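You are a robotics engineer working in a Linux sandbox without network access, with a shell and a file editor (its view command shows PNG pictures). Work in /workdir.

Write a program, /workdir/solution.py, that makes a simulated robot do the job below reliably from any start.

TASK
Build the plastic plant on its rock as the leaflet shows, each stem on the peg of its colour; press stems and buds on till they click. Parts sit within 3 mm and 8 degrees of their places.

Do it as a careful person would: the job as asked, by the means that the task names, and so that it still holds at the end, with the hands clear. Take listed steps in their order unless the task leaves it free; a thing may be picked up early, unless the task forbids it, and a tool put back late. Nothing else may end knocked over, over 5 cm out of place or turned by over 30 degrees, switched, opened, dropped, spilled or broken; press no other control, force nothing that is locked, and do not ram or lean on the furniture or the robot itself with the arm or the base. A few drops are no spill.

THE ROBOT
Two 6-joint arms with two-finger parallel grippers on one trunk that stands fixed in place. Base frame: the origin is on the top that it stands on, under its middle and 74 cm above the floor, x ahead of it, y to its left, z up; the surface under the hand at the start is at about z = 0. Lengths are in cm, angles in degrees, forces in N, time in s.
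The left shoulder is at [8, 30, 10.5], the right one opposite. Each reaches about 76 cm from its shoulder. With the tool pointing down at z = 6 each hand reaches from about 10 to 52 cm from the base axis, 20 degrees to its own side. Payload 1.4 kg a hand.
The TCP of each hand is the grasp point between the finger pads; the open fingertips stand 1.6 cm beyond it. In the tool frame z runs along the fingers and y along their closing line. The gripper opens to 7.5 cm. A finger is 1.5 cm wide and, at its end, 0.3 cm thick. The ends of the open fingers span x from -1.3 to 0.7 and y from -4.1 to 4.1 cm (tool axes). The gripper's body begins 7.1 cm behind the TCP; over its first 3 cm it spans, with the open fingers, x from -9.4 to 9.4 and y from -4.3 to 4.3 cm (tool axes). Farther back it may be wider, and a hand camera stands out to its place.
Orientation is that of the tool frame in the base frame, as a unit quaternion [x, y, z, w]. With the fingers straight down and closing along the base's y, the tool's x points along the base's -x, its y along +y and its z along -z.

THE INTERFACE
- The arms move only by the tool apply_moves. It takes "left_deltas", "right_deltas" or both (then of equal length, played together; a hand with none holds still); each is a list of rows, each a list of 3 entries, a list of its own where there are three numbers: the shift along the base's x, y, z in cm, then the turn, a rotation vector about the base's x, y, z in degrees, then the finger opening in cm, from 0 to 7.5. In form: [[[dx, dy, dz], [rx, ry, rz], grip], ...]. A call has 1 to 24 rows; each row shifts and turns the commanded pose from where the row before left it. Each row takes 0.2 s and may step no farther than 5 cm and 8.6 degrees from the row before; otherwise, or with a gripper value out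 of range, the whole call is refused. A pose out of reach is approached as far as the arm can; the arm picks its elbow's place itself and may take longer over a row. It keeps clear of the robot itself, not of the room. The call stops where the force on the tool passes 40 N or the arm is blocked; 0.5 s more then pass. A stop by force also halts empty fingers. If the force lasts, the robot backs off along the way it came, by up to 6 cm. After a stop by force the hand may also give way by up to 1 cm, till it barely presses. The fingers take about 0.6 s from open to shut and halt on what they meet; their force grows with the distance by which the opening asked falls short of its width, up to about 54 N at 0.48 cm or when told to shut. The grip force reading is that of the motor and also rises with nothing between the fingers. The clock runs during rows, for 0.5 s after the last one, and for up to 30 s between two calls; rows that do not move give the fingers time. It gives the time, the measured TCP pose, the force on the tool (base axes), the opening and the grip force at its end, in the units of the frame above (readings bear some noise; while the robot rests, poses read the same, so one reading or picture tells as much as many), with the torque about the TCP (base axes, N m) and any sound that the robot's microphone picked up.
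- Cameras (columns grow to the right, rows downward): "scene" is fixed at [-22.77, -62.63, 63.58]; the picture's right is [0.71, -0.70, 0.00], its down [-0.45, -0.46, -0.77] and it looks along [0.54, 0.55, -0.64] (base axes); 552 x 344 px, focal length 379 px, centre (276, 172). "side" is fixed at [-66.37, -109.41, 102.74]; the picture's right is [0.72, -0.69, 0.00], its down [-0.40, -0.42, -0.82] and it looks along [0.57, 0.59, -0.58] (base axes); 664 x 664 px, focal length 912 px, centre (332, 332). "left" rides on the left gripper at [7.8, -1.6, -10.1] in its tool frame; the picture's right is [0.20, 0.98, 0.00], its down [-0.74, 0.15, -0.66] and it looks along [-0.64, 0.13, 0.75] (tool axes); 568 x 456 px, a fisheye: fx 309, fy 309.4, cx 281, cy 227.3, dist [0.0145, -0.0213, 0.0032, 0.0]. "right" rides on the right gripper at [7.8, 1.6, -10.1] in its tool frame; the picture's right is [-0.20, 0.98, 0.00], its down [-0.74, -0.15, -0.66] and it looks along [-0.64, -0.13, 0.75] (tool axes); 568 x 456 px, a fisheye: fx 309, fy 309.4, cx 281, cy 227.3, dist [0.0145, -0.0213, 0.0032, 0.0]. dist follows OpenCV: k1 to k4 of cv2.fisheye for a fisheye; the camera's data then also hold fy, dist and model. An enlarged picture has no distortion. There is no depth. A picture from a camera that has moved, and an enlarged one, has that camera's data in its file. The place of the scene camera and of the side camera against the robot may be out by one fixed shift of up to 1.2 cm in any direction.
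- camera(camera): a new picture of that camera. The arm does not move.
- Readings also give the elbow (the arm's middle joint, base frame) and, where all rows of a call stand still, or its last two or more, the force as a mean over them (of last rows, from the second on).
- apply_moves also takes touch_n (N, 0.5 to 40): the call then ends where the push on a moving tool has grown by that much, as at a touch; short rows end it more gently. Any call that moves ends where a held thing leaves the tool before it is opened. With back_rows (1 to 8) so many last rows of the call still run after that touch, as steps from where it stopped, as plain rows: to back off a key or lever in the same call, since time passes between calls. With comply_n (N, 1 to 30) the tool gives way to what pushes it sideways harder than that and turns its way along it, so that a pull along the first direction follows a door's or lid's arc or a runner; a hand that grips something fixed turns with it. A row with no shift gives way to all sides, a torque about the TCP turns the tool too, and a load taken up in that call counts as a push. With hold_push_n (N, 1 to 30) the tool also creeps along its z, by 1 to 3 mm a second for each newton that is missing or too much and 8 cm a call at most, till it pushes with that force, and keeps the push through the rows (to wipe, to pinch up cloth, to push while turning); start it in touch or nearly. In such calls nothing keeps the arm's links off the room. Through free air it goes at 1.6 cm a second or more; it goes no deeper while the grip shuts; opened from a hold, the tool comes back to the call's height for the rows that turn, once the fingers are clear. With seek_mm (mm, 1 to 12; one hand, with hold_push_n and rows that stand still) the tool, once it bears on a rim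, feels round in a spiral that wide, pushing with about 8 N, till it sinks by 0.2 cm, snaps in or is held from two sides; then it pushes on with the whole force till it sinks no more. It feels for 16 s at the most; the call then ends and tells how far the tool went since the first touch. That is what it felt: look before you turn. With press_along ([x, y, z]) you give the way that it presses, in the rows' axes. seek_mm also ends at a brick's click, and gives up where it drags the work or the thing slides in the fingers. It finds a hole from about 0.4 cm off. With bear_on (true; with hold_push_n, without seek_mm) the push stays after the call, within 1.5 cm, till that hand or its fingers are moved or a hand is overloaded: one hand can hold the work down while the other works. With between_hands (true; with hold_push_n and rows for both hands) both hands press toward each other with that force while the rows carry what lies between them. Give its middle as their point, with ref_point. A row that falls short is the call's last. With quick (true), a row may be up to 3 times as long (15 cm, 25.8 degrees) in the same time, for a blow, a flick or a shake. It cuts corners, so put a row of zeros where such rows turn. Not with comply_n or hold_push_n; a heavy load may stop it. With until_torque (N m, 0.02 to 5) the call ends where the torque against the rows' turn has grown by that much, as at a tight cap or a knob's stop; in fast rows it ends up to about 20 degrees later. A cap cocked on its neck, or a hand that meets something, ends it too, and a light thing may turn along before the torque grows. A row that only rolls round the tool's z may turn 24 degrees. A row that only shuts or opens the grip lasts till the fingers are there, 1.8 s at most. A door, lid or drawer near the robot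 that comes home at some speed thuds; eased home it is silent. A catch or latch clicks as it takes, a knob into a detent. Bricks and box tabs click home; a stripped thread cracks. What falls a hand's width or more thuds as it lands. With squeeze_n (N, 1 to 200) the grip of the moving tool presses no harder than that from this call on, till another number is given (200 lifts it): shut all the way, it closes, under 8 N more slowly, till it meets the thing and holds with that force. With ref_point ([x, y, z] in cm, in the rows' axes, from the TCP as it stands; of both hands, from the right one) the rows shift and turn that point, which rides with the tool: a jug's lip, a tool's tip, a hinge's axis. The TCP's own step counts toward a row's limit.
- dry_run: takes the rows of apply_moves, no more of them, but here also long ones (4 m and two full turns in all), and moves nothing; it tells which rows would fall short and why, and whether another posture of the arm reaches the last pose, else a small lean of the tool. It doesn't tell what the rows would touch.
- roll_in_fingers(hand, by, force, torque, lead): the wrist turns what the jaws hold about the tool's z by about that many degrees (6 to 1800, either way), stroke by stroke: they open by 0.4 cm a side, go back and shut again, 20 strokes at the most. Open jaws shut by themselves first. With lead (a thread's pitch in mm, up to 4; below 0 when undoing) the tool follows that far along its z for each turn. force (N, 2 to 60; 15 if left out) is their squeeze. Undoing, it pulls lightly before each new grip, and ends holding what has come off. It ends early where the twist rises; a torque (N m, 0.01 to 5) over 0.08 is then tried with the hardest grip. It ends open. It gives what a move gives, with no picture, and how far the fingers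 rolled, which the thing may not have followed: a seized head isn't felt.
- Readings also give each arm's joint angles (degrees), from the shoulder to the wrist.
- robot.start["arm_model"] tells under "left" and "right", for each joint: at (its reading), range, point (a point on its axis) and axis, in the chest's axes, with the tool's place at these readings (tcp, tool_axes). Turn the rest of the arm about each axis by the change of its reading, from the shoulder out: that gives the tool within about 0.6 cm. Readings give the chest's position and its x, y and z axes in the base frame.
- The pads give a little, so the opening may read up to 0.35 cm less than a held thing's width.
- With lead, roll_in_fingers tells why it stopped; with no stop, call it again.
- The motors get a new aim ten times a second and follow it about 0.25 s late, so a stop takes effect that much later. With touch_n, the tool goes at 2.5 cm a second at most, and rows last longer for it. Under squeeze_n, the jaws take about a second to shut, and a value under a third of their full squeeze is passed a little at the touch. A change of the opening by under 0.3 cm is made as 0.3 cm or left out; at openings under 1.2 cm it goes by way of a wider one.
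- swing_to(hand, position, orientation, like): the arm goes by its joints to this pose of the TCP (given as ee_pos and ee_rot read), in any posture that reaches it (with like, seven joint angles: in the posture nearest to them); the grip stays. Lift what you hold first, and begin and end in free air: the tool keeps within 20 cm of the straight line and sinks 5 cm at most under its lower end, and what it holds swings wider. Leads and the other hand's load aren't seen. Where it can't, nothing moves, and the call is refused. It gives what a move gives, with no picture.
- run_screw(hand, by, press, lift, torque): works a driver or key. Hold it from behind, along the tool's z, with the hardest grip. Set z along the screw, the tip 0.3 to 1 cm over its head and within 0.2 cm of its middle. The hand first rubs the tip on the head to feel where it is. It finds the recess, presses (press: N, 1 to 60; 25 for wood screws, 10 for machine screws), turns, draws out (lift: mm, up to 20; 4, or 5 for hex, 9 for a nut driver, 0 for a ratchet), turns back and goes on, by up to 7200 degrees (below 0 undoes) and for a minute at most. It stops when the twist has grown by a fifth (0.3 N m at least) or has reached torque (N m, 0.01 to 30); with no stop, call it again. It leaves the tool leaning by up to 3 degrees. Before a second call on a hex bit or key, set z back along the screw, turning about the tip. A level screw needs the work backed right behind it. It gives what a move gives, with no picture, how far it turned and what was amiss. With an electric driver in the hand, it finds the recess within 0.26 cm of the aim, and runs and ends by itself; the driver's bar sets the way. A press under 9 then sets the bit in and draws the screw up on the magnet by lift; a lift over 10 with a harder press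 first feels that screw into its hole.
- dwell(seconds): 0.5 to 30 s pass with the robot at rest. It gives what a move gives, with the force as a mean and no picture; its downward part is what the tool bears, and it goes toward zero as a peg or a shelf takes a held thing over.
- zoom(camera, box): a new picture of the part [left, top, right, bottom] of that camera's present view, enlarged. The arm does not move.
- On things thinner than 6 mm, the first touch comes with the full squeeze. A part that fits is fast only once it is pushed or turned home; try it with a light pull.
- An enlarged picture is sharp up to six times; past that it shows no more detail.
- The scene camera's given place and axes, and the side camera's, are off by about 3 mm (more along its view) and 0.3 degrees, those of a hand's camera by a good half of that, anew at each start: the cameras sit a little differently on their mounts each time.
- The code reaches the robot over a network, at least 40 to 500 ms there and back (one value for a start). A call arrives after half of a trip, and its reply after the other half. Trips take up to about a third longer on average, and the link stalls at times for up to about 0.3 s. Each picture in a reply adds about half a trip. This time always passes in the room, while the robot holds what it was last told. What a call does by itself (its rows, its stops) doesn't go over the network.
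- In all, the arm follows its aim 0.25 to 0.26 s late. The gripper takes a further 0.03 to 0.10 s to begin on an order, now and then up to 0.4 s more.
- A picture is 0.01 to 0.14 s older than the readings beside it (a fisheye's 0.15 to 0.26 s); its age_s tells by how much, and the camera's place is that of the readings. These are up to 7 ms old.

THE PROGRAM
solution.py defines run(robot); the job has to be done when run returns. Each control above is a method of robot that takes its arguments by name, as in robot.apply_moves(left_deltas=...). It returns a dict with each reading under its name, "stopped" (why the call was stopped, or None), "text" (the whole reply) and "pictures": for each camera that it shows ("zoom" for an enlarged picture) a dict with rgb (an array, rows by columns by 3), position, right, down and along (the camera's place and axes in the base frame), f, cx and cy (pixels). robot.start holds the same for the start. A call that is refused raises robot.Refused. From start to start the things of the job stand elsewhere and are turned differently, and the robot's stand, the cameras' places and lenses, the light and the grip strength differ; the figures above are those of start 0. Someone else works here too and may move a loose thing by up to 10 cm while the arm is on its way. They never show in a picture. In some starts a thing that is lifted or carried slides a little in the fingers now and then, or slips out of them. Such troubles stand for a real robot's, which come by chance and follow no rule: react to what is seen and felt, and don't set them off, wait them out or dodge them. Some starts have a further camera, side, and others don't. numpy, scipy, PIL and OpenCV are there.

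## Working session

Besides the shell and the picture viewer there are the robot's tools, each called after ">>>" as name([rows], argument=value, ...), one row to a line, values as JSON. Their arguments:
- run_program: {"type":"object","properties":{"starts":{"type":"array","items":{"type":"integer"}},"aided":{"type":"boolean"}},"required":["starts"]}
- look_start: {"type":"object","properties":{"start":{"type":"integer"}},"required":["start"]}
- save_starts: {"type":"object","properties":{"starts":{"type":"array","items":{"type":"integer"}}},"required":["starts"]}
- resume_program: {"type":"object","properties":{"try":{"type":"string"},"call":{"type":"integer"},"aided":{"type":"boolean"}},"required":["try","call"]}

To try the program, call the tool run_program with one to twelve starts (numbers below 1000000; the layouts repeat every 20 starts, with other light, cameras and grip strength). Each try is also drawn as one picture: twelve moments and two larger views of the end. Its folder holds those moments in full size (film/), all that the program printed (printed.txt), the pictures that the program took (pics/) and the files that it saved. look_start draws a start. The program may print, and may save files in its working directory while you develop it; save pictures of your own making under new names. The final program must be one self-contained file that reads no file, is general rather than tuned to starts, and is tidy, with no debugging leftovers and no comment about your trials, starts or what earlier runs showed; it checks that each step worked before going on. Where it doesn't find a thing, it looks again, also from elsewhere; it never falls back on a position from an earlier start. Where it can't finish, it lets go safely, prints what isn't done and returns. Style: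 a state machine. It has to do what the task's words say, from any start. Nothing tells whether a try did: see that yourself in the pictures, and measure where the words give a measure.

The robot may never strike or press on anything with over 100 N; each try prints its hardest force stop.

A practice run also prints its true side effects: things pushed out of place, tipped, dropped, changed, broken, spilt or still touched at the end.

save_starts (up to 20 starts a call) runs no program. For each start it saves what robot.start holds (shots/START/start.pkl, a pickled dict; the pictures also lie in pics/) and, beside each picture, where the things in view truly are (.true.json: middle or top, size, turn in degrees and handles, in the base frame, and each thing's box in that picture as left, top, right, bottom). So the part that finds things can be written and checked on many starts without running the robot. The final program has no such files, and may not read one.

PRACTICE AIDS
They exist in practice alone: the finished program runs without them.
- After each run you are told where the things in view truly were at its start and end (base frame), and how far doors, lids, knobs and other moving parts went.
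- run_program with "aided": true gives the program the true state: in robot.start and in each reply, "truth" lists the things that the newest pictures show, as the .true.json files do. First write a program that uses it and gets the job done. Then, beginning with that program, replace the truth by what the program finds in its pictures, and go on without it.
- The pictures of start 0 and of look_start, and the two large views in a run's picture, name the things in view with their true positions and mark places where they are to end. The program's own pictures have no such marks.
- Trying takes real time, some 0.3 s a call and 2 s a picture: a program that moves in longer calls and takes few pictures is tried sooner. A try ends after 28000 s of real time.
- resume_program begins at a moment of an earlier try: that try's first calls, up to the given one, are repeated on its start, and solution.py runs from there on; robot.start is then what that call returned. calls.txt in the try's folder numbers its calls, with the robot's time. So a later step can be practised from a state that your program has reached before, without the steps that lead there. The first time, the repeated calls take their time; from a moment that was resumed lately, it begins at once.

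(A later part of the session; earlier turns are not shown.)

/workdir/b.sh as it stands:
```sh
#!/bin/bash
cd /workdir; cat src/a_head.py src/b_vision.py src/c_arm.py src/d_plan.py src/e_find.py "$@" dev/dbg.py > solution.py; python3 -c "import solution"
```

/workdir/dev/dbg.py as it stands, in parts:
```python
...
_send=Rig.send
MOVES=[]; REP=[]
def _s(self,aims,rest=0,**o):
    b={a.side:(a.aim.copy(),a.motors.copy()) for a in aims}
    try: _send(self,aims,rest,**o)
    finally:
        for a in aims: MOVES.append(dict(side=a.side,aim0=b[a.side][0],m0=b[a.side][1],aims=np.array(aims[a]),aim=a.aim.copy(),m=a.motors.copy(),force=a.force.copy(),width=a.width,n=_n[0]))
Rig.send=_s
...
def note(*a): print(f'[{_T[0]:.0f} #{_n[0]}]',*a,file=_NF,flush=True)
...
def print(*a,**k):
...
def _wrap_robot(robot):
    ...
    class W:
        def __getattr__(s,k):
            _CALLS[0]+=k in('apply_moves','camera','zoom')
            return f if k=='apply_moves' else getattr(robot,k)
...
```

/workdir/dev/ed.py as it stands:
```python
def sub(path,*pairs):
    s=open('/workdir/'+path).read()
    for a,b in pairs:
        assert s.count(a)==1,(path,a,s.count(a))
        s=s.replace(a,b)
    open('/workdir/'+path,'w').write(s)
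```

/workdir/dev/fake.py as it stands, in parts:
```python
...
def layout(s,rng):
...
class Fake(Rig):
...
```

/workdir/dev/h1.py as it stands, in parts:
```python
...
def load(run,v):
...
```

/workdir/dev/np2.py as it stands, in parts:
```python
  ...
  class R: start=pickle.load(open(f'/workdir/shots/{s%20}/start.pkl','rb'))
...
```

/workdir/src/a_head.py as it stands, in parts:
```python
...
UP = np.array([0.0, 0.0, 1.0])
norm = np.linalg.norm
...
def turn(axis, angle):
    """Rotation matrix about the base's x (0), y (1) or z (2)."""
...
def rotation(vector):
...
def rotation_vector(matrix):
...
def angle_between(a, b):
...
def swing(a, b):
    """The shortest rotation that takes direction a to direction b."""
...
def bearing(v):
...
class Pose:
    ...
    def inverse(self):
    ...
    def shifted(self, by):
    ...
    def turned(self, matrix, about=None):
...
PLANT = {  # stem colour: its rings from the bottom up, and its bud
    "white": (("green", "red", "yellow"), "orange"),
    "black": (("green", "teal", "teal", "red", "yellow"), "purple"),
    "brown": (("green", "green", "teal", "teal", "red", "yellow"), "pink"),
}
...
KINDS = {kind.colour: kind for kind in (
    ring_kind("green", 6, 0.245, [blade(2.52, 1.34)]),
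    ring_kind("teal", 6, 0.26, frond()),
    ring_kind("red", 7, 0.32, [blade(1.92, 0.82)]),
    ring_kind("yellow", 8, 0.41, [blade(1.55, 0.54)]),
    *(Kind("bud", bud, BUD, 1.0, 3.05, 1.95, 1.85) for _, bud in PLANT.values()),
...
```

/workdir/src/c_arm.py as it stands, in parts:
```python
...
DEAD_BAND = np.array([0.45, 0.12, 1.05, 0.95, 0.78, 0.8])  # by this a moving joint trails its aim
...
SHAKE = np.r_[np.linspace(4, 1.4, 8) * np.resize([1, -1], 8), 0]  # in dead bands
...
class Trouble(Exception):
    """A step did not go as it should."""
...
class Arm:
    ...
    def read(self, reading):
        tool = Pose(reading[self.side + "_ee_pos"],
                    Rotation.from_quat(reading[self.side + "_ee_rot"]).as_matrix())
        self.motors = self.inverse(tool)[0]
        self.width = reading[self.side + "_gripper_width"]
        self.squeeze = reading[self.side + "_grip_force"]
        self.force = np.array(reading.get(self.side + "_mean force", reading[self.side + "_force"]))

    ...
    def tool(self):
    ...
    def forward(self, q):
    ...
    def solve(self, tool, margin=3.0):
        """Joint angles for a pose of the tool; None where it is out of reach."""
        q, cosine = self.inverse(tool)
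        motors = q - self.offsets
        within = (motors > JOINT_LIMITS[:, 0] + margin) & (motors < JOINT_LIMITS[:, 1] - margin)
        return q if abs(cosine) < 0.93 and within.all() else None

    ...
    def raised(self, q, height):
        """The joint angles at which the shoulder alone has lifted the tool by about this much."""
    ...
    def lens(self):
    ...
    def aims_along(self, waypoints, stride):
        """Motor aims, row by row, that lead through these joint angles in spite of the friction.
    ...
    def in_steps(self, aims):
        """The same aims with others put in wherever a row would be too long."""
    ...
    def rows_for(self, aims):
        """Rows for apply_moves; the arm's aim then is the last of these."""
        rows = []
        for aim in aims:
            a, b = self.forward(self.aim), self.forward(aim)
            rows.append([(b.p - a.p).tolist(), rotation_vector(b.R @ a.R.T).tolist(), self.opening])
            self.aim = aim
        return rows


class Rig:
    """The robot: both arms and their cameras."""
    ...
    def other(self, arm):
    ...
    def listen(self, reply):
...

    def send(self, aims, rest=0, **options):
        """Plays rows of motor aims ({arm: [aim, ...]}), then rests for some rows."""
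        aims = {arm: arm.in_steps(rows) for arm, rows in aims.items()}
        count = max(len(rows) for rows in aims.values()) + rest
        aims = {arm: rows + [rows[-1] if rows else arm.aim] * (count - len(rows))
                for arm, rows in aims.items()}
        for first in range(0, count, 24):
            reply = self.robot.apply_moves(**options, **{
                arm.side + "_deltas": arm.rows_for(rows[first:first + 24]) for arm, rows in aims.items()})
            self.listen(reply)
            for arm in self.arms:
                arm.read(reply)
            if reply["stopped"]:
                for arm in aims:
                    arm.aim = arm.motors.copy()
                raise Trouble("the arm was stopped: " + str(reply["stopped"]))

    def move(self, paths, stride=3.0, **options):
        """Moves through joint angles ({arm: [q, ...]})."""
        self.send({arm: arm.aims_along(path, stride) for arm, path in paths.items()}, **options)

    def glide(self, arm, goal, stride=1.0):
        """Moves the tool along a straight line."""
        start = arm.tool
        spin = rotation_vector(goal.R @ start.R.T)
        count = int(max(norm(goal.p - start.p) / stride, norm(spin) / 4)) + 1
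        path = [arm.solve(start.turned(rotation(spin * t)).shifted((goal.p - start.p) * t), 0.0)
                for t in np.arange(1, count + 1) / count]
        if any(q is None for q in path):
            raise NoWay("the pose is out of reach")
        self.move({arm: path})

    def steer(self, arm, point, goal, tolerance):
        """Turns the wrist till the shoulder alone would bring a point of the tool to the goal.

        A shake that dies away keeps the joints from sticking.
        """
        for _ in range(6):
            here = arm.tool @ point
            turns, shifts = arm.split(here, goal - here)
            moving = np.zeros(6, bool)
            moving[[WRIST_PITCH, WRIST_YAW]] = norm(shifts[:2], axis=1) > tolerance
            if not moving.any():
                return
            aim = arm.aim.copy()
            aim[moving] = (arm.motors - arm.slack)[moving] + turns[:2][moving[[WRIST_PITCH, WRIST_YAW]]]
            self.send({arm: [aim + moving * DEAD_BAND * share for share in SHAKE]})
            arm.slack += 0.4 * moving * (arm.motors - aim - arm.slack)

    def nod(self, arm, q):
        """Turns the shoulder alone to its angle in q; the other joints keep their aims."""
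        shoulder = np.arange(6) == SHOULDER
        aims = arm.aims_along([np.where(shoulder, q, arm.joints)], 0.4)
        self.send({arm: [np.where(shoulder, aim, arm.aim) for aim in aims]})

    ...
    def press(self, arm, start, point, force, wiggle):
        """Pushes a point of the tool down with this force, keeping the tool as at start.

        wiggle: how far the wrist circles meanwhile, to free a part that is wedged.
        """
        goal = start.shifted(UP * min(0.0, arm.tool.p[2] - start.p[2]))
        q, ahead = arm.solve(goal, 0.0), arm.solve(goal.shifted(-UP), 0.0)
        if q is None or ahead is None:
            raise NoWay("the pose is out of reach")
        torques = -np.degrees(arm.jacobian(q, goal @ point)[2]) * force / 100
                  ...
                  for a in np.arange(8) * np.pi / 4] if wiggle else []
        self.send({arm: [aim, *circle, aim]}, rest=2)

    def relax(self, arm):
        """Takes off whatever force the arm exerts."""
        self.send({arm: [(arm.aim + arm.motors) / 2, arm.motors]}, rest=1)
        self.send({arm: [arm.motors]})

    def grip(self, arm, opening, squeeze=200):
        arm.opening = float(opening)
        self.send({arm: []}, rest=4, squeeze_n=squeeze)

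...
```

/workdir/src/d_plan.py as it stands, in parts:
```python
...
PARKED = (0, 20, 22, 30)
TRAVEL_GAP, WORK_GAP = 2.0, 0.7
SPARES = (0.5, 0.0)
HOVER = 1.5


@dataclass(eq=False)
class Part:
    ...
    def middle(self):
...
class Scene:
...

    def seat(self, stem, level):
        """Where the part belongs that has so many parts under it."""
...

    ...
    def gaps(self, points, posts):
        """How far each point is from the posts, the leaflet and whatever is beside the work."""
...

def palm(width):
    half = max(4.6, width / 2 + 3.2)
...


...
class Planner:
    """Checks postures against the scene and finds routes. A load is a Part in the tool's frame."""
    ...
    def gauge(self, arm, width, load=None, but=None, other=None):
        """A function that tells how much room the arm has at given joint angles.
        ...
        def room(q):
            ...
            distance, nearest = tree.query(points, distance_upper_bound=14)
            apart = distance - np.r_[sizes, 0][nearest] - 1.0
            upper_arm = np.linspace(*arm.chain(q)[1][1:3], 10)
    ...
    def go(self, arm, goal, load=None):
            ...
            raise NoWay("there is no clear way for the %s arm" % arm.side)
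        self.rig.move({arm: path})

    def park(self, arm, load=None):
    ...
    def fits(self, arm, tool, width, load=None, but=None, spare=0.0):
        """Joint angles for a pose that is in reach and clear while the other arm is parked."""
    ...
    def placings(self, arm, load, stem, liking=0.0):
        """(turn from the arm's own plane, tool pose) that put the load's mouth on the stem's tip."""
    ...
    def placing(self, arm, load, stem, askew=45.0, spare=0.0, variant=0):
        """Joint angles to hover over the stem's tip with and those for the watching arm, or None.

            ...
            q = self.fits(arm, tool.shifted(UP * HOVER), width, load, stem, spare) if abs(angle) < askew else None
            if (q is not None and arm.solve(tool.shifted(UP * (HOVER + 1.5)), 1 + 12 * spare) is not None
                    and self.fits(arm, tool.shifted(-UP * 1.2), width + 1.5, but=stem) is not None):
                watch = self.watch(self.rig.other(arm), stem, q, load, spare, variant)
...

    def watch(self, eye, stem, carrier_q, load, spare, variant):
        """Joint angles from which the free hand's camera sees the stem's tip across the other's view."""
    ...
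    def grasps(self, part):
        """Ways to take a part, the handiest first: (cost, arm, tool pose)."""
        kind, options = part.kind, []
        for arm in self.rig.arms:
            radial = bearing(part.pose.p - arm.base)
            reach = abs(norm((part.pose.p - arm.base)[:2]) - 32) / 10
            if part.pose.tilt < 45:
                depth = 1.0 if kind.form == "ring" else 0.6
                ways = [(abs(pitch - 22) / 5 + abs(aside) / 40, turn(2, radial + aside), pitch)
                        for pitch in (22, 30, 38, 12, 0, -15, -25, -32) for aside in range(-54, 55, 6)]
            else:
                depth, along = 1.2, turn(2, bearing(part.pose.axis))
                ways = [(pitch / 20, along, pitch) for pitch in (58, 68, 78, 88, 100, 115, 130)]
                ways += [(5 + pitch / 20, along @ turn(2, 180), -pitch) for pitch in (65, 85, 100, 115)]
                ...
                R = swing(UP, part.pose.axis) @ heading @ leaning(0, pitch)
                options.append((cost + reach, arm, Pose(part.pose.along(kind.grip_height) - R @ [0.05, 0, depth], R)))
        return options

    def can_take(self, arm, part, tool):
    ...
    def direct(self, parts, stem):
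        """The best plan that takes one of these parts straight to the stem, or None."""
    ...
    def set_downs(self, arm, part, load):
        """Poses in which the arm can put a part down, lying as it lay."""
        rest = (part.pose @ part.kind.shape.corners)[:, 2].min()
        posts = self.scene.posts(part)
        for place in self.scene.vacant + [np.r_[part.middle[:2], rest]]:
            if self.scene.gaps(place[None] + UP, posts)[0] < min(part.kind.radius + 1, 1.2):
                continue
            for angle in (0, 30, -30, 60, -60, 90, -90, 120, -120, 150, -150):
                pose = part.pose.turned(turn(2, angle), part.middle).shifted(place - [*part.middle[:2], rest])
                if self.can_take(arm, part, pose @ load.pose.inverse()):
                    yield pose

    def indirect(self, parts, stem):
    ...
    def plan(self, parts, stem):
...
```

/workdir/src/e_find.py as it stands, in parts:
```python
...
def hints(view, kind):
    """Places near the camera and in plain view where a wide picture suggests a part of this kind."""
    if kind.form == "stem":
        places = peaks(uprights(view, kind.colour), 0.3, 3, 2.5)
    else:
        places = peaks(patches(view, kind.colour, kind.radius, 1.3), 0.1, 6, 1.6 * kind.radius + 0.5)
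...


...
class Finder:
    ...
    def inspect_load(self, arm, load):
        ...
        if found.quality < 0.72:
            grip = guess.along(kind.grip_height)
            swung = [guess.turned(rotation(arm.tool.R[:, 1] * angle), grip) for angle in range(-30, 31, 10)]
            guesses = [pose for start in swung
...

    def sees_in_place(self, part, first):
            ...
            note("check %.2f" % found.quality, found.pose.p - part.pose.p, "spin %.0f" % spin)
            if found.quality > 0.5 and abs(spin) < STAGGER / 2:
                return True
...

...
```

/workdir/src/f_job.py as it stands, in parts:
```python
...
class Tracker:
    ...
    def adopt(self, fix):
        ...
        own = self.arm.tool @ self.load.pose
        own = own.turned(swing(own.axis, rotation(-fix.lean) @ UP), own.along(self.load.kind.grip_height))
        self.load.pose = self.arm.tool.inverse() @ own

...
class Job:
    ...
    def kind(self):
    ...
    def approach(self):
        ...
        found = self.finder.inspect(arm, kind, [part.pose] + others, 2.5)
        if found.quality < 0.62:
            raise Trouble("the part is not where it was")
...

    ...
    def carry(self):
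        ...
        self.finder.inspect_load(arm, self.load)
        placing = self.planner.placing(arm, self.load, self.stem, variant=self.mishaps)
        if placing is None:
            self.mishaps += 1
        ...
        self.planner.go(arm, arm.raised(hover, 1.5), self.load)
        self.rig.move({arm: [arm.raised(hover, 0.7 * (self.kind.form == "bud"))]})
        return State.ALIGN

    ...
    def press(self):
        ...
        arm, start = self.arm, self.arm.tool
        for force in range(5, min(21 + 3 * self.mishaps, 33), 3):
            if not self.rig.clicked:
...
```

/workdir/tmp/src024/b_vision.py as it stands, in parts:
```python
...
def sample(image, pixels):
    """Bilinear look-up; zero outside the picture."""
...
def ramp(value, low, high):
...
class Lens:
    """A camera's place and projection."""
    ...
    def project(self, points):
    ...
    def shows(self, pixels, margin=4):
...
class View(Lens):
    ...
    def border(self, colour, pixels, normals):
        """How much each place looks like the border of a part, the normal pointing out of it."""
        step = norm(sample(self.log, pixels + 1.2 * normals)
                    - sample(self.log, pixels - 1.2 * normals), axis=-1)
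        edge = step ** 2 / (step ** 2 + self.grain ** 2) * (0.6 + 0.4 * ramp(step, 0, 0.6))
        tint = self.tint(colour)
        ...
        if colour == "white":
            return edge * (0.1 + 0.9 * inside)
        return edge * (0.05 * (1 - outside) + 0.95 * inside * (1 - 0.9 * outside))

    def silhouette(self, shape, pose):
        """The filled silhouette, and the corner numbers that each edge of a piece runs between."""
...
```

```bash
cd /workdir/dev; cp -r ../src ../tmp/src025; cat > e1.py <<'E'
from ed import sub
sub('src/b_vision.py',
('''        step = norm(sample(self.log, pixels + 1.2 * normals)
                    - sample(self.log, pixels - 1.2 * normals), axis=-1)
        edge''','''        outward = sample(self.log, pixels + 1.2 * normals) - sample(self.log, pixels - 1.2 * normals)
        step = norm(outward, axis=-1)
        edge'''),
('''            return edge * (0.1 + 0.9 * inside)
''','''            return edge * (0.1 + 0.9 * inside)
        if colour == "black":
            return edge * (0.05 + 0.95 * inside) * (0.25 + 0.75 * ramp(outward.mean(-1), 0, 0.06))
'''))
sub('src/c_arm.py',
('''        self.width = reading[self.side + "_gripper_width"]
''','''        self.angles = list(reading[self.side + "_joint angles"])
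        self.width = reading[self.side + "_gripper_width"]
'''),
('''        self.squeeze = reading[self.side + "_grip_force"]
''',''),
('return q if abs(cosine) < 0.93 and within.all() else None','return q if abs(cosine) < 0.97 - 0.007 * margin and within.all() else None'),
('''        """Rows for apply_moves; the arm's aim then is the last of these."""
        rows = []
        for aim in aims:
            a, b = self.forward(self.aim), self.forward(aim)
            rows.append([(b.p - a.p).tolist(), rotation_vector(b.R @ a.R.T).tolist(), self.opening])
            self.aim = aim
        return rows
''','''        """Rows for apply_moves that lead from the present aim through these."""
        poses = [self.forward(aim) for aim in [self.aim] + aims]
        return [[(b.p - a.p).tolist(), rotation_vector(b.R @ a.R.T).tolist(), self.opening]
                for a, b in zip(poses, poses[1:])]
'''),
('''    def send(self, aims, rest=0, **options):
        """Plays rows of motor aims ({arm: [aim, ...]}), then rests for some rows."""
        aims = {arm: arm.in_steps(rows) for arm, rows in aims.items()}
        count = max(len(rows) for rows in aims.values()) + rest
        aims = {arm: rows + [rows[-1] if rows else arm.aim] * (count - len(rows))
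                for arm, rows in aims.items()}
        for first in range(0, count, 24):
            reply = self.robot.apply_moves(**options, **{
                arm.side + "_deltas": arm.rows_for(rows[first:first + 24]) for arm, rows in aims.items()})
            self.listen(reply)
            for arm in self.arms:
                arm.read(reply)
            if reply["stopped"]:
                for arm in aims:
                    arm.aim = arm.motors.copy()
                raise Trouble("the arm was stopped: " + str(reply["stopped"]))

    def move(self, paths, stride=3.0, **options):
        """Moves through joint angles ({arm: [q, ...]})."""
        self.send({arm: arm.aims_along(path, stride) for arm, path in paths.items()}, **options)
''','''    def take_in(self, arm, reply, aim):
        """Notes the readings after a move to this aim."""
        self.listen(reply)
        for each in self.arms:
            each.read(reply)
        arm.aim = arm.motors.copy() if reply["stopped"] else aim
        if reply["stopped"]:
            raise Trouble("the arm was stopped: " + str(reply["stopped"]))

    def send(self, arm, aims, rest=0, **options):
        """Plays rows of motor aims, then rests for some rows."""
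        aims = arm.in_steps(aims)
        aims += [aims[-1]] * rest
        for first in range(0, len(aims), 24):
            chunk = aims[first:first + 24]
            reply = self.robot.apply_moves(**options, **{arm.side + "_deltas": arm.rows_for(chunk)})
            self.take_in(arm, reply, chunk[-1])
            if "out of reach" in reply["text"]:
                self.settle(arm)
                raise Trouble("the %s arm fell short of its aim" % arm.side)

    def settle(self, arm):
        """Commands the very pose that the arm has, since rows that fall short shift all later ones."""
        pose = arm.forward(arm.motors)
        self.take_in(arm, self.robot.swing_to(
            hand=arm.side, position=pose.p.tolist(), like=arm.angles,
            orientation=Rotation.from_matrix(pose.R).as_quat().tolist()), arm.motors.copy())

    def move(self, arm, path):
        """Moves through these joint angles."""
        self.send(arm, arm.aims_along(path, 3.0))
'''),
('self.move({arm: path})','self.move(arm, path)'),
('self.send({arm: [aim + moving * DEAD_BAND * share for share in SHAKE]})','self.send(arm, [aim + moving * DEAD_BAND * share for share in SHAKE])'),
('arm.slack += 0.4 * moving * (arm.motors - aim - arm.slack)','arm.slack += 0.4 * moving * (np.clip(arm.motors - aim, -1, 1) - arm.slack)'),
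('self.send({arm: [np.where(shoulder, aim, arm.aim) for aim in aims]})','self.send(arm, [np.where(shoulder, aim, arm.aim) for aim in aims])'),
('self.send({arm: [aim, *circle, aim]}, rest=2)','self.send(arm, [aim, *circle, aim], rest=2)'),
('''        self.send({arm: [(arm.aim + arm.motors) / 2, arm.motors]}, rest=1)
        self.send({arm: [arm.motors]})''','''        self.send(arm, [(arm.aim + arm.motors) / 2, arm.motors], rest=1)
        self.send(arm, [arm.motors])'''),
('self.send({arm: []}, rest=4, squeeze_n=squeeze)','self.send(arm, [arm.aim], rest=3, squeeze_n=squeeze)'),
)
sub('src/d_plan.py',
('apart = distance - np.r_[sizes, 0][nearest] - 1.0','apart = distance - np.r_[sizes, 0][nearest] - ARM_GAP'),
('TRAVEL_GAP, WORK_GAP = 2.0, 0.7\n','TRAVEL_GAP, WORK_GAP = 2.0, 0.7\nARM_GAP = 2.0          # kept between the arms, beyond those\n'),
('''        self.rig.move({arm: path})
''','''        self.rig.move(arm, path)
        self.rig.settle(arm)
        if abs(arm.joints - goal).max() > 1.5:
            self.rig.move(arm, [goal])
'''),
('self.fits(arm, tool.shifted(-UP * 1.2), width + 1.5, but=stem) is not None','self.fits(arm, tool.shifted(-UP * 1.2), width + 1.5, but=stem, spare=min(spare, 0)) is not None'),
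)
sub('src/f_job.py',
('self.rig.move({arm: [arm.raised(hover, 0.7 * (self.kind.form == "bud"))]})','self.rig.move(arm, [arm.raised(hover, 0.7 * (self.kind.form == "bud"))])'),
('''        placing = self.planner.placing(arm, self.load, self.stem, variant=self.mishaps)
''','''        placing = (self.planner.placing(arm, self.load, self.stem, variant=self.mishaps)
                   or self.planner.placing(arm, self.load, self.stem, spare=-0.3))
'''),
('if found.quality < 0.62:','if found.quality < (0.55 if kind.form == "stem" else 0.62):'),
('range(5, min(21 + 3 * self.mishaps, 33), 3)','range(5, min(27 + 3 * self.mishaps, 33), 3)'),
)
sub('src/e_find.py',('if found.quality > 0.5 and abs(spin)','if found.quality > 0.44 and abs(spin)'))
sub('dev/dbg.py',
('''def _s(self,aims,rest=0,**o):
    b={a.side:(a.aim.copy(),a.motors.copy()) for a in aims}
    try: _send(self,aims,rest,**o)
    finally:
        for a in aims: MOVES.append(dict(side=a.side,aim0=b[a.side][0],m0=b[a.side][1],aims=np.array(aims[a]),aim=a.aim.copy(),m=a.motors.copy(),force=a.force.copy(),width=a.width,n=_n[0]))''',
'''def _s(self,a,aims,rest=0,**o):
    b=(a.aim.copy(),a.motors.copy())
    try: _send(self,a,aims,rest,**o)
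    finally: MOVES.append(dict(side=a.side,aim0=b[0],m0=b[1],aims=np.array(aims),aim=a.aim.copy(),m=a.motors.copy(),force=a.force.copy(),width=a.width,n=_n[0]))
_settle=Rig.settle
def _st(self,a):
    if abs(a.motors-a.aim).max()>1.2: note('astray',a.side,a.motors-a.aim)
    _settle(self,a)
Rig.settle=_st'''),
("k in('apply_moves','camera','zoom')","k in('apply_moves','camera','zoom','swing_to')"))
E
python3 e1.py && ../b.sh src/f_job.py && cat np2.py fake.py | head -90; grep -c . ../runs/025_start9/calls.txt; tail -3 ../runs/025_start9/calls.txt | cut -c1-200
```

```text
# every lying yaw of every bud
from fake import *
for s in map(int,sys.argv[1:]):
  class R: start=pickle.load(open(f'/workdir/shots/{s%20}/start.pkl','rb'))
  rig=Fake(R); rig.legs=[]; sc=layout(s,np.random.default_rng(s)); P=Planner(rig,sc)
  for a in rig.arms: P.park(a)
  for stem,c in STEPS[:-3]:
    p=[p for p in sc.loose if p.kind.colour==c]
    if p:
        sc.loose.remove(p[0])
        if p[0].kind.period and p[0].pose.p[2]>.2: sc.vacant.append(p[0].pose.p)
    sc.built[stem].append(KINDS[c])
  sc.loose=[p for p in sc.loose if p.kind.form=='bud']
  for stem,c in STEPS[-3:]:
    part=[p for p in sc.loose if p.kind.colour==c][0]; o=[]; t=time.time()
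    for g in resting(part.kind,part.middle*[1,1,0])[1::3]:
        part.pose=g
        try: pl=P.plan([part],stem); o.append(f"{'' if P.spare else '!'}{'' if sc.verge<10 else 'V'}{pl.arm.side[0]}{angle_between(pl.tool.axis,-g.axis):.0f}{'*' if pl.spot else ''}")
        except NoWay: o.append('NO')
    print(s,c,round(time.time()-t),*o,flush=True); sc.loose.remove(part); sc.built[stem].append(KINDS[c])
# offline planner check on the true layouts
import sys,pickle,json,glob,time,numpy as np
sys.path.insert(0,'/workdir')
import solution as S
from solution import *
np.set_printoptions(precision=1,suppress=True,linewidth=200)
def truth(s):
    T={}
    for f in glob.glob(f'/workdir/shots/{s%20}/**/*.true.json',recursive=True):
        for t in json.load(open(f))['things']: T[(t['name'],round(t['centre'][0]),round(t['centre'][1]))]=t
    return list(T.values())
def colour(t): return next((c for c in KINDS if c in t['name']),'rock')
def layout(s,rng):
    sc=Scene(); T=truth(s); ry=[t for t in T if colour(t)=='rock'][0]['centre'][1]
    sc.rock=Pose([33,ry,ROCK_TOP],turn(2,-90))
    for t in T:
        c=colour(t)
        if c in('green','teal','red','yellow'): sc.loose.append(Part(KINDS[c],Pose([*t['centre'][:2],max(0,t['foot_top_z'][0])],turn(2,t['yaw']))))
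    for c,y in(('brown',-16.7),('white',-24.7),('black',-32.7)): sc.loose.append(Part(KINDS[c],Pose([46,ry+y,.4])))
    for c,y in(('purple',-21.5),('pink',-28.5),('orange',-34.3)):
        g=resting(KINDS[c],np.array([40,ry+y,0.])); sc.loose.append(Part(KINDS[c],g[0] if rng.random()<.3 else g[rng.integers(1,49)]))
    P=np.array([p.middle for p in sc.loose]); sc.bounds=(P[:,0].max()+3.5,P[:,1].min(),P[:,1].max())
    return sc
class Fake(Rig):
    def move(self,paths,**k):
        for a,p in paths.items(): a.motors=p[-1].copy(); a.width=a.opening; self.legs.append(len(p))
if __name__=='__main__':
  for s in map(int,sys.argv[1:]):
    class R: start=pickle.load(open(f'/workdir/shots/{s%20}/start.pkl','rb'))
    rig=Fake(R); rig.legs=[]; sc=layout(s,np.random.default_rng(s)); P=Planner(rig,sc); t0=time.time(); out=[]
    for a in rig.arms: P.park(a)
    for a in rig.arms:
        for lo in LOOKOUTS:
            q=a.posture(*lo)
            if a.solve(a.forward(q),1.0) is None or P.route(a,q) is None: out.append(f'!lookout {a.side[0]}{lo}')
    for stem,c in STEPS:
      for rep in range(2):
        parts=[p for p in sc.loose if p.kind.colour==c]
        if not parts: out.append('NOPART '+c); sc.built[stem].append(KINDS[c]); break
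        try: pl=P.plan(parts,stem)
        except Trouble: pl=None
        if not pl: out.append(f'NOPLAN {c}{[p.pose.p for p in parts]}'); sc.built[stem].append(KINDS[c]); break
        a=pl.arm; eye=rig.other(a); k=pl.part.kind; load=Part(k,pl.tool.inverse()@pl.part.pose)
        try:
            a.opening=k.opening; P.go(a,P.stand_off(a,pl.tool,k.opening)); sc.loose.remove(pl.part); a.opening=a.width=k.grip_width
            a.motors=a.solve(pl.tool.shifted(UP*3))
            if k.period and pl.part.pose.p[2]>.2: sc.vacant.append(pl.part.pose.p)
            if pl.spot:
                P.go(a,a.solve((pl.spot@load.pose.inverse()).shifted(UP*3)),load); sc.loose.append(Part(k,pl.spot)); out.append(f'shift[{c} {a.side[0]} {pl.part.pose.p[:2]}->{pl.spot.p[:2]}]'); P.park(a); continue
            P.park(a,load); q,w=P.placing(a,load,stem); eye.opening=7.5; P.go(eye,w); P.go(a,a.raised(q,1.5),load)
            th=np.degrees(np.arcsin(-a.forward(q).R[2,0])); ask=wrap(bearing(a.forward(q).R[:,1])-90-bearing(a.forward(q).p-a.base))
            out.append(f'{"" if P.spare else "!"}{c[:2]}{a.side[0].upper()}{th:.0f}/{ask:.0f}d{norm(eye.lens().pose.p-sc.spike(stem)[0].p):.0f}s{90-angle_between(eye.lens().pose.p-sc.spike(stem)[0].p,UP):.0f}')
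            a.motors=a.solve(a.forward(q).shifted(-UP*2.5)); sc.built[stem].append(k); a.opening=a.width=k.opening
            so=P.stand_off(a,a.tool,k.opening); a.motors=so; P.park(a); P.park(eye)
        except Trouble as e: pickle.dump((rig,sc,P,a,load,pl,stem),open('/workdir/tmp/fail.pkl','wb')) if 0 else print('FAIL',a.side,a.tool.p,pl.part.pose.p,pl.tool.p,pl.tool.R[:,2],eye.tool.p,e); out.append(f"TROUBLE {c} line {e.__traceback__.tb_lineno} {e.__traceback__.tb_next.tb_frame.f_code.co_name}"); [setattr(x,'motors',x.posture(*PARKED)) for x in rig.arms]
        break
    print(s,round(time.time()-t0),'s legs',np.bincount(rig.legs),*out)
786
784 1561.7 s apply_moves
785 1561.9 s zoom
786 1566.6 s apply_moves
```

```bash
cd /workdir/dev; cat > e2.py <<'E'
from ed import sub
sub('src/d_plan.py',
('''HOVER = 1.5
''','''HOVER = 1.5
LYING_GRIP = 5.0       # how far from its mouth a lying stem is taken
'''),
('''    def seat(self, stem, level):''','''    def free_places(self):
        """Flat places to put a part down: where rings lay, and in front of the rock."""
        return self.vacant + [np.array([self.rock.p[0] - 15, y, 0.0]) for y in (-9, 0, 9)]

    def seat(self, stem, level):'''),
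('''            if (q is not None and arm.solve(tool.shifted(UP * (HOVER + 1.5)), 1 + 12 * spare) is not None
''','''            lens = Lens(arm.picture, tool.shifted(UP * HOVER) @ arm.mount)
            if (q is not None and arm.solve(tool.shifted(UP * (HOVER + 1.5)), 1 + 12 * spare) is not None
                    and lens.shows(lens.project(tool @ load.pose.p), 20 + 40 * spare)
'''),
('''                depth = 1.0 if kind.form == "ring" else 0.6
''','''                depth, height = 1.0 if kind.form == "ring" else 0.6, kind.grip_height
'''),
('''                depth, along = 1.2, turn(2, bearing(part.pose.axis))
''','''                depth, height = 1.2, LYING_GRIP if kind.form == "stem" else kind.grip_height
                along = turn(2, bearing(part.pose.axis))
'''),
('''                options.append((cost + reach, arm, Pose(part.pose.along(kind.grip_height) - R @ [0.05, 0, depth], R)))''',
'''                options.append((cost + reach, arm, Pose(part.pose.along(height) - R @ [0.05, 0, depth], R)))'''),
('''        """Poses in which the arm can put a part down, lying as it lay."""
        rest = (part.pose @ part.kind.shape.corners)[:, 2].min()
        posts = self.scene.posts(part)
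        for place in self.scene.vacant + [np.r_[part.middle[:2], rest]]:
            if self.scene.gaps(place[None] + UP, posts)[0] < min(part.kind.radius + 1, 1.2):
                continue
            for angle in (0, 30, -30, 60, -60, 90, -90, 120, -120, 150, -150):
                pose = part.pose.turned(turn(2, angle), part.middle).shifted(place - [*part.middle[:2], rest])
                if self.can_take(arm, part, pose @ load.pose.inverse()):
                    yield pose
''','''        """Poses in which the arm can put a part down, standing or lying as before, the nearest first."""
        kind, posts = part.kind, self.scene.posts(part)
        axis = UP if part.pose.tilt < 45 else turn(2, bearing(part.pose.axis)) @ [1, 0, 0]
        level = part.pose.turned(swing(part.pose.axis, axis), part.middle)
        foot = np.r_[part.middle[:2], (level @ kind.shape.corners)[:, 2].min()]
        places = sorted(self.scene.free_places(), key=lambda place: norm(place - foot)) + [foot]
        for place, angle in product(places, (0, 30, -30, 60, -60, 90, -90, 120, -120, 150, -150)):
            pose = level.turned(turn(2, angle), part.middle).shifted(place - foot)
            spine = np.linspace(pose.p, pose.along(kind.height), 8)
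            room = self.scene.gaps(np.c_[spine[:, :2], np.full(8, 1.4)], posts).min()
            if room > min(kind.radius + 0.7, 1.5) and self.can_take(arm, part, pose @ load.pose.inverse()):
                yield pose
'''))
sub('src/e_find.py',
('''            grip = guess.along(kind.grip_height)
            swung = [guess.turned(rotation(arm.tool.R[:, 1] * angle), grip) for angle in range(-30, 31, 10)]''',
'''            swung = [guess.turned(rotation(arm.tool.R[:, 1] * angle), arm.tool.along(0.8))
                     for angle in range(-30, 31, 10)]'''),
('''    if kind.form == "stem":
        return [upright]
''','''    if kind.form == "stem":
        return [upright]
'''))
sub('src/f_job.py',('own.along(self.load.kind.grip_height))','self.arm.tool.along(0.8))'))
sub('dev/fake.py',('''    def move(self,paths,**k):
        for a,p in paths.items(): a.motors=p[-1].copy(); a.width=a.opening; self.legs.append(len(p))''','''    def settle(self,a): pass
    def move(self,a,p): a.motors=p[-1].copy(); a.width=a.opening; self.legs.append(len(p))'''),
("P.park(a,load); q,w=P.placing(a,load,stem)","P.park(a,load); q,w=P.placing(a,load,stem) or P.placing(a,load,stem,spare=-.3)"))
E
python3 e2.py && ../b.sh src/f_job.py && cat > np3.py <<'E'
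# lying stems at random places
from fake import *
for s in map(int,sys.argv[1:]):
  class R: start=pickle.load(open(f'/workdir/shots/{s%20}/start.pkl','rb'))
  rng=np.random.default_rng(s); rig=Fake(R); rig.legs=[]; sc=layout(s,rng); P=Planner(rig,sc)
  for a in rig.arms: P.park(a)
  for stem in PLANT:
    part=[p for p in sc.loose if p.kind.colour==stem][0]; o=[]; t=time.time()
    while len(o)<10:
        g=Pose([rng.uniform(12,46),sc.rock.p[1]+rng.uniform(-30,22),.7],turn(2,rng.uniform(0,360))@turn(1,92))
        sp=np.linspace(g.p,g.along(part.kind.height),8); sp[:,2]=1.4
        if sc.gaps(sp,sc.posts(part)).min()<.5: continue
        part.pose=g
        try: pl=P.plan([part],stem); o.append(f"{'' if P.spare else '!'}{'' if sc.verge<10 else 'V'}{pl.arm.side[0]}{angle_between(pl.tool.axis,-g.axis):.0f}{'*' if pl.spot else ''}")
        except NoWay: o.append('NO(%.0f,%.0f,%.0f)'%(*g.p[:2],bearing(g.axis)))
    print(s,stem,round(time.time()-t),*o,flush=True); sc.loose.remove(part); sc.built[stem].append(KINDS[stem])
E
(timeout 550 python3 np3.py 0 8 6 > ../tmp/a.txt 2>&1 &  timeout 550 python3 fake.py 0 2 6 7 15 12 > ../tmp/b.txt 2>&1; wait); cat ../tmp/a.txt; cut -c1-700 ../tmp/b.txt
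```

```text
0 white 2 NO(13,-0,63) NO(41,-10,108) NO(30,-22,175) NO(23,-18,-40) NO(20,-6,30) NO(40,3,86) NO(17,-15,-73) NO(20,-35,146) NO(19,-33,-151) NO(22,-3,72)
0 black 2 NO(28,1,179) NO(16,-0,-26) NO(36,-37,-87) NO(20,-32,104) NO(31,-23,149) NO(25,-9,-146) NO(43,-36,-64) NO(25,-16,176) NO(29,-20,-2) NO(20,-31,-119)
0 brown 3 NO(19,-11,-172) NO(15,13,-154) NO(12,2,-8) NO(15,-17,-46) NO(23,-1,166) NO(45,4,173) NO(25,-21,-2) NO(26,-38,-92) NO(22,2,-155) NO(15,-18,27)
8 white 2 NO(25,-5,134) NO(16,-3,87) NO(21,-18,70) NO(40,-6,92) NO(22,-27,65) NO(25,-8,-138) NO(17,-11,35) NO(24,-4,-101) NO(41,-25,-16) NO(25,-2,-91)
8 black 3 NO(23,-5,99) NO(27,-1,-157) NO(15,4,165) NO(17,-15,23) NO(25,-7,176) NO(14,9,115) NO(22,18,-144) NO(17,-18,123) NO(21,-5,57) NO(22,-23,-60)
8 brown 3 NO(12,-1,-103) NO(40,9,-69) NO(25,-19,8) NO(15,-5,7) NO(25,15,-174) NO(23,-14,-127) NO(20,24,110) NO(17,13,177) NO(19,19,96) NO(15,12,49)
6 white 2 NO(40,33,17) NO(19,36,156) NO(16,37,50) NO(27,23,115) NO(42,11,112) NO(20,32,157) NO(12,28,-72) NO(27,14,-165) NO(26,19,71) NO(14,30,-69)
6 black 2 NO(19,-4,-96) NO(16,32,103) NO(18,44,-162) NO(24,-4,-55) NO(43,21,-85) NO(20,31,90) NO(20,-6,93) NO(21,19,-137) NO(18,6,88) NO(17,27,-57)
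6 brown 2 NO(17,2,143) NO(17,28,-154) NO(15,8,155) NO(19,24,-74) NO(28,32,135) NO(18,14,119) NO(21,33,-59) NO(15,36,-29) NO(19,2,-99) NO(13,19,-123)
0 8 s legs [  0 112  13] whR22/-4d27s15 blR22/3d27s15 brR22/-3d27s15 grR22/-1d30s30 grL22/-2d30s30 grR22/3d30s30 grL30/-3d30s30 teL22/4d30s30 teL22/-1d30s30 teL30/3d30s30 teL30/10d27s26 reR22/-1d30s30 reR22/-1d30s30 reR22/-16d30s30 yeR22/-2d30s30 yeR22/1d30s30 yeR22/-2d30s30 orR22/-4d27s15 shift[purple r [ 38.4 -29.5]->[ 32.2 -32.7]] puR78/-12d24s15 piR22/-2d24s15
2 12 s legs [  0 118  10] whR22/-3d27s15 blR22/-3d27s15 brR22/0d27s15 grL22/-4d30s26 grL22/1d30s30 grL22/-4d30s30 grL22/1d30s30 teL22/-1d30s30 teL22/0d30s30 teL22/-3d30s30 teL22/-4d30s30 reR22/-1d30s30 reL22/1d30s30 shift[red r [ 15.5 -33.1]->[ 33.7 -22.7]] reR22/-1d30s30 yeR22/0d30s30 yeR30/-4d30s30 yeR22/-0d30s30 shift[orange r [ 38.9 -31.2]->[ 32.3 -30.3]] orR88/2d24s15 puR30/-3d24s15 piR22/4d27s15
6 9 s legs [ 0 93 38] whL22/-5d27s15 blL38/-2d27s15 brL22/2d27s15 grL22/5d30s30 grL22/3d33s30 grL22/-3d30s26 grL22/-6d30s26 teL22/2d33s30 teL22/-1d33s30 teL22/1d30s26 teL22/2d30s26 reL22/6d30s30 reL22/-4d33s30 reL30/-6d30s26 yeL22/10d30s30 yeL22/-3d33s30 yeL22/-0d30s26 shift[orange r [ 38.9 -11.2]->[ 32.3 -11.1]] orR78/-2d24s15 shift[purple l [38.4  0.5]->[32.4 -3.5]] puL68/1d27s15 shift[pink l [40.8 -5.1]->[34.5 -1.4]] piL78/17d24s15
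7 6 s legs [  0 115  10] whR22/-4d27s15 blR22/5d27s15 brR22/-2d27s15 grR22/-0d30s30 grL22/-0d30s30 grL22/-3d30s30 grL22/-1d30s30 teL22/1d30s30 teL22/-1d30s30 teL22/-1d30s30 teL22/2d30s30 reR22/1d30s30 reR22/1d30s30 reR22/-1d30s30 yeR22/-0d30s30 yeR22/-0d30s30 yeR22/0d30s30 orR22/-4d27s15 shift[purple r [ 40.8 -25.9]->[ 34.5 -29. ]] puR78/-17d24s15 piR78/3d24s15
15 7 s legs [  0 114  14] whR22/-2d27s15 blR30/1d27s15 brR22/2d27s15 grL22/-11d30s26 grL22/-3d30s30 grL22/2d30s30 grL22/-4d30s30 teL22/1d30s30 teL22/0d30s30 teL22/-2d30s30 teL22/-2d30s30 reR22/2d30s30 reL30/3d30s30 reR30/2d30s30 yeR22/2d30s30 yeL22/-4d30s30 yeR30/-0d30s30 orR22/2d24s15 shift[purple r [ 41.1 -15.6]->[ 34.8 -18.8]] puR58/1d24s15 shift[pink r [ 41.1 -20.4]->[ 34.1 -16.2]] piR68/-6d24s15
12 7 s legs [  0 114   8] whR22/-3d27s15 blR22/-3d27s15 brR22/0d27s15 grL22/-4d30s30 grL22/1d30s30 grL22/-4d30s30 grL22/1d30s30 teL22/-1d30s30 teL22/0d30s30 teL22/-3d30s30 teL22/-4d30s30 reR22/-1d30s30 reL22/1d30s30 reR22/-1d30s30 yeR22/0d30s30 yeR30/-4d30s30 yeR22/-0d30s30 orR22/-2d27s15 puR30/-3d24s15 piR78/-2d24s15
```

```bash
cd /workdir/dev; cat > t4.py <<'E'
from fake import *
s=8
class R: start=pickle.load(open(f'/workdir/shots/{s%20}/start.pkl','rb'))
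rng=np.random.default_rng(s); rig=Fake(R); rig.legs=[]; sc=layout(s,rng); P=Planner(rig,sc)
for a in rig.arms: P.park(a)
part=[p for p in sc.loose if p.kind.colour=='white'][0]
for z in (.7,1.1):
  part.pose=Pose([17,-11,z],turn(2,35)@turn(1,92))
  for cost,arm,tool in P.grasps(part):
    if arm.side=='left': continue
    load=Part(part.kind,tool.inverse()@part.pose); q=arm.solve(tool)
    print(z,'%.0f'%angle_between(tool.axis,-part.pose.axis),q is not None and round(P.gauge(arm,2.6,but=part)(q),2),P.can_take(arm,part,tool),P.placing(arm,load,'white') is not None,end=' ')
    a,t=P.placings(arm,load,'white')[0]; q=arm.solve(t.shifted(UP*HOVER)); q2=arm.solve(t.shifted(-UP*1.2)); L=Lens(arm.picture,t.shifted(UP*HOVER)@arm.mount)
    print(q is not None and round(P.gauge(arm,.4,load,'white')(q),2),q2 is not None and round(P.gauge(arm,2,but='white')(q2),2),L.project(t@load.pose.p), q is not None and P.watch(rig.other(arm),'white',q,load,0,0) is not None)
E
python3 t4.py
```

```text
0.7 58 False False True 2.45 0.79 [256.9  55.1] True
0.7 68 0.19 False False 1.25 -0.14 [252.5  47.7] True
0.7 78 0.27 False False -0.42 -1.02 [248.2  43.6] True
0.7 88 0.36 False False -0.42 False [244.2  43.8] True
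0.7 100 0.32 False False False False [240.3  51.7] False
0.7 115 0.18 False False False False [237.8  77.5] False
0.7 130 0.08 False False False False [240.2 125.7] False
0.7 65 False False False False False [299.9 243.3] False
0.7 85 False False False False False [303.  275.7] False
0.7 100 False False False False False [304.3 298. ] False
0.7 115 False False False False False [304.3 317.7] False
1.1 58 False False True 2.45 0.79 [256.9  55.1] True
1.1 68 0.59 False False 1.25 -0.14 [252.5  47.7] True
1.1 78 0.67 False False -0.42 -1.02 [248.2  43.6] True
1.1 88 0.76 True False -0.42 False [244.2  43.8] True
1.1 100 0.72 True False False False [240.3  51.7] False
1.1 115 0.58 False False False False [237.8  77.5] False
1.1 130 0.48 False False False False [240.2 125.7] False
1.1 65 False False False False False [299.9 243.3] False
1.1 85 False False False False False [303.  275.7] False
1.1 100 False False False False False [304.3 298. ] False
1.1 115 False False False False False [304.3 317.7] False
```

```bash
cd /workdir/dev; cat > e3.py <<'E'
from ed import sub
sub('src/d_plan.py',
('LYING_GRIP = 5.0 ','LYING_GRIP = 4.4 '),
('lens.shows(lens.project(tool @ load.pose.p), 20 + 40 * spare)','lens.shows(lens.project(tool @ load.pose.p - UP), 20 * spare)'),
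('for pitch in (58, 68, 78, 88, 100, 115, 130)]','for pitch in (54, 58, 68, 78, 88, 100, 115, 130)]'),
('''                options.append((cost + reach, arm, Pose(part.pose.along(height) - R @ [0.05, 0, depth], R)))''',
'''                tool = Pose(part.pose.along(height) - R @ [0.05, 0, depth], R)
                scrape = (part.pose @ kind.shape.corners)[:, 2].min() + 0.45 - (tool @ FINGERTIPS)[:, 2].min()
                options.append((cost + reach, arm, tool.shifted(UP * max(0, scrape))))'''),
('''def palm(width):''','''FINGERTIPS = np.array([[0.72, 0, 1.62], [-0.58, 0, 1.62]])


def palm(width):'''))
E
python3 e3.py && ../b.sh src/f_job.py && python3 t4.py | head -4; timeout 550 python3 np3.py 0 8 6
```

```text
0.7 54 False False True 2.45 1.09 [262.7  74.4] True
0.7 58 False False True 2.45 0.59 [261.   70.6] True
0.7 68 0.69 False False 0.64 -0.2 [256.8  62.9] True
0.7 78 0.69 False False -0.37 -1.63 [252.8  58.4] True
0 white 3 NO(13,-0,63) NO(41,-10,108) NO(30,-22,175) NO(23,-18,-40) NO(20,-6,30) NO(40,3,86) NO(17,-15,-73) NO(20,-35,146) NO(19,-33,-151) NO(22,-3,72)
0 black 3 NO(28,1,179) NO(16,-0,-26) NO(36,-37,-87) NO(20,-32,104) NO(31,-23,149) NO(25,-9,-146) NO(43,-36,-64) NO(25,-16,176) NO(29,-20,-2) NO(20,-31,-119)
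0 brown 3 NO(19,-11,-172) NO(15,13,-154) NO(12,2,-8) NO(15,-17,-46) NO(23,-1,166) NO(45,4,173) NO(25,-21,-2) NO(26,-38,-92) NO(22,2,-155) NO(15,-18,27)
8 white 2 NO(25,-5,134) NO(16,-3,87) NO(21,-18,70) NO(40,-6,92) NO(22,-27,65) NO(25,-8,-138) NO(17,-11,35) NO(24,-4,-101) NO(41,-25,-16) NO(25,-2,-91)
8 black 3 NO(23,-5,99) NO(27,-1,-157) NO(15,4,165) NO(17,-15,23) NO(25,-7,176) NO(14,9,115) NO(22,18,-144) NO(17,-18,123) NO(21,-5,57) NO(22,-23,-60)
8 brown 3 NO(12,-1,-103) NO(40,9,-69) NO(25,-19,8) NO(15,-5,7) NO(25,15,-174) NO(23,-14,-127) NO(20,24,110) NO(17,13,177) NO(19,19,96) NO(15,12,49)
6 white 2 NO(40,33,17) NO(19,36,156) NO(16,37,50) NO(27,23,115) NO(42,11,112) NO(20,32,157) NO(12,28,-72) NO(27,14,-165) NO(26,19,71) NO(14,30,-69)
6 black 2 NO(19,-4,-96) NO(16,32,103) NO(18,44,-162) NO(24,-4,-55) NO(43,21,-85) NO(20,31,90) NO(20,-6,93) NO(21,19,-137) NO(18,6,88) NO(17,27,-57)
6 brown 2 NO(17,2,143) NO(17,28,-154) NO(15,8,155) NO(19,24,-74) NO(28,32,135) NO(18,14,119) NO(21,33,-59) NO(15,36,-29) NO(19,2,-99) NO(13,19,-123)
```

```bash
cd /workdir/dev; cat > e3.py <<'E'
from ed import sub
sub('src/d_plan.py',
('''                scrape = (part.pose @ kind.shape.corners)[:, 2].min() + 0.45 - (tool @ FINGERTIPS)[:, 2].min()
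''','''                scrape = floor + 0.45 - (tool @ FINGERTIPS)[:, 2].min()
'''),
('''        kind, options = part.kind, []
''','''        kind, options = part.kind, []
        floor = max(0.0, (part.pose @ kind.shape.corners)[:, 2].min())
'''))
E
python3 e3.py && ../b.sh src/f_job.py && timeout 550 python3 np3.py 0 8 6
```

```text
0 white 38 NO(13,-0,63) NO(41,-10,108) NO(30,-22,175) NO(23,-18,-40) NO(20,-6,30) NO(40,3,86) r68* NO(20,-35,146) NO(19,-33,-151) r88*
0 black 22 l78* NO(16,-0,-26) NO(36,-37,-87) r58 NO(31,-23,149) l78* r115* r58 NO(29,-20,-2) r78*
0 brown 17 r58 l115* NO(12,2,-8) r78* r85* NO(45,4,173) NO(25,-21,-2) r115* l100* l88*
8 white 42 r58 NO(16,-3,87) NO(21,-18,70) NO(40,-6,92) NO(22,-27,65) l88* l68* l88* NO(41,-25,-16) NO(25,-2,-91)
8 black 45 NO(23,-5,99) l68* r115* r100* NO(25,-7,176) r115* l68* r78* r78* NO(22,-23,-60)
8 brown 65 NO(12,-1,-103) r78* NO(25,-19,8) r88* NO(25,15,-174) NO(23,-14,-127) l85* NO(17,13,177) NO(19,19,96) NO(15,12,49)
6 white 2 NO(40,33,17) l100* l68* l68* l65* NO(20,32,157) NO(12,28,-72) l58 NO(26,19,71) NO(14,30,-69)
6 black 38 NO(19,-4,-96) l58 l100* Vr88* l100* l68* NO(20,-6,93) l68* NO(18,6,88) l68*
6 brown 19 NO(17,2,143) NO(17,28,-154) l58 l68* NO(28,32,135) NO(18,14,119) l68* l78* NO(19,2,-99) l88*
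```

```bash
cd /workdir/dev; cat > t4.py <<'E'
from fake import *
s=8
class R: start=pickle.load(open(f'/workdir/shots/{s%20}/start.pkl','rb'))
rng=np.random.default_rng(s); rig=Fake(R); rig.legs=[]; sc=layout(s,rng); P=Planner(rig,sc)
for a in rig.arms: P.park(a)
part=[p for p in sc.loose if p.kind.colour=='white'][0]
print('direct map (rows: place, cols: yaw 0..345)')
for pl in [(14,0),(18,-9),(18,0),(18,9),(22,-9),(22,0),(22,9),(14,-14),(14,14)]:
    o=''
    for yaw in range(0,360,15):
        R=turn(2,yaw)@turn(1,90); part.pose=Pose([*pl,.7]-R[:,2]*4,R); d=P.direct([part],'white'); o+=d.arm.side[0] if d else '.'
    o+='  '
    for yaw in range(0,360,15):
        R=turn(2,yaw)@turn(1,90); part.pose=Pose([*pl,.7]-R[:,2]*4,R); k={g[1].side[0] for g in P.grasps(part) if P.can_take(g[1],part,g[2])}; o+='.' if not k else 'B' if len(k)>1 else k.pop()
    print(pl,o)
for x,y,yaw in((16,-3,87),(21,-18,70),(25,-2,-91),(22,-27,65),(40,-6,92)):
  part.pose=Pose([x,y,.7],turn(2,yaw)@turn(1,92)); o=[]
  for cost,arm,tool in P.grasps(part):
    q=arm.solve(tool)
    if q is not None: o.append('%s%.0f:%.1f%s'%(arm.side[0],angle_between(tool.axis,-part.pose.axis),P.gauge(arm,2.6,but=part)(q),'+' if P.can_take(arm,part,tool) else ''))
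  print(x,y,yaw,*o)
E
python3 t4.py
```

```text
direct map (rows: place, cols: yaw 0..345)
(14, 0) ...ll...............rr..  BBBlBBBBBrBBBBBlBBBBBrBB
(18, -9) .......r.....r..........  BBBBBBBBBBBBBBBBBBBBBBBB
(18, 0) ........................  BBBBBBBBBBBBBBBBBBBBBBBB
(18, 9) ...........l.....l......  BBBBBBBBBBBBBBBBBBBBBBBB
(22, -9) .......rrr..r...........  BBBBBBBBBBBBBBBBBBBBBBBB
(22, 0) .........r.....l........  BBBBBBBBBBBBBBBBBBBBBBBB
(22, 9) ............l..lll......  BBBBBBBBBBBBBBBBBBBBBBBB
(14, -14) ...rrrr.....rr.....r....  BBBBBBBBBBBBBBBBBBBBBBBB
(14, 14) .....l.....ll.....lllr..  BBBBBBBBBBBBBBBBBBBBBBBB
16 -3 87 l65:0.7+ l85:0.8+ l100:0.7+ l115:0.8 r78:0.7+ r88:0.7+ r100:0.7+ r115:0.7+ r130:0.7+
21 -18 70 l65:-0.4 l85:-0.4 r54:-1.8 r58:-0.9 r68:-0.2 r78:-0.2 r88:-0.3 r100:-0.3 r115:-0.2 r130:-0.2
25 -2 -91 l88:0.7+ l100:0.7+ l115:0.8+ l130:0.7+ r65:0.7+ r85:0.8+ r100:0.8+ r115:0.8+
22 -27 65 r54:-1.7 r58:-1.5 r68:-1.3 r78:-1.1 r88:-1.0 r100:-1.1 r115:-1.1 r130:-1.0 r115:-1.2
40 -6 92 l65:0.2 l85:0.3 r88:0.3 r100:0.3 r115:0.4 r130:0.2
```

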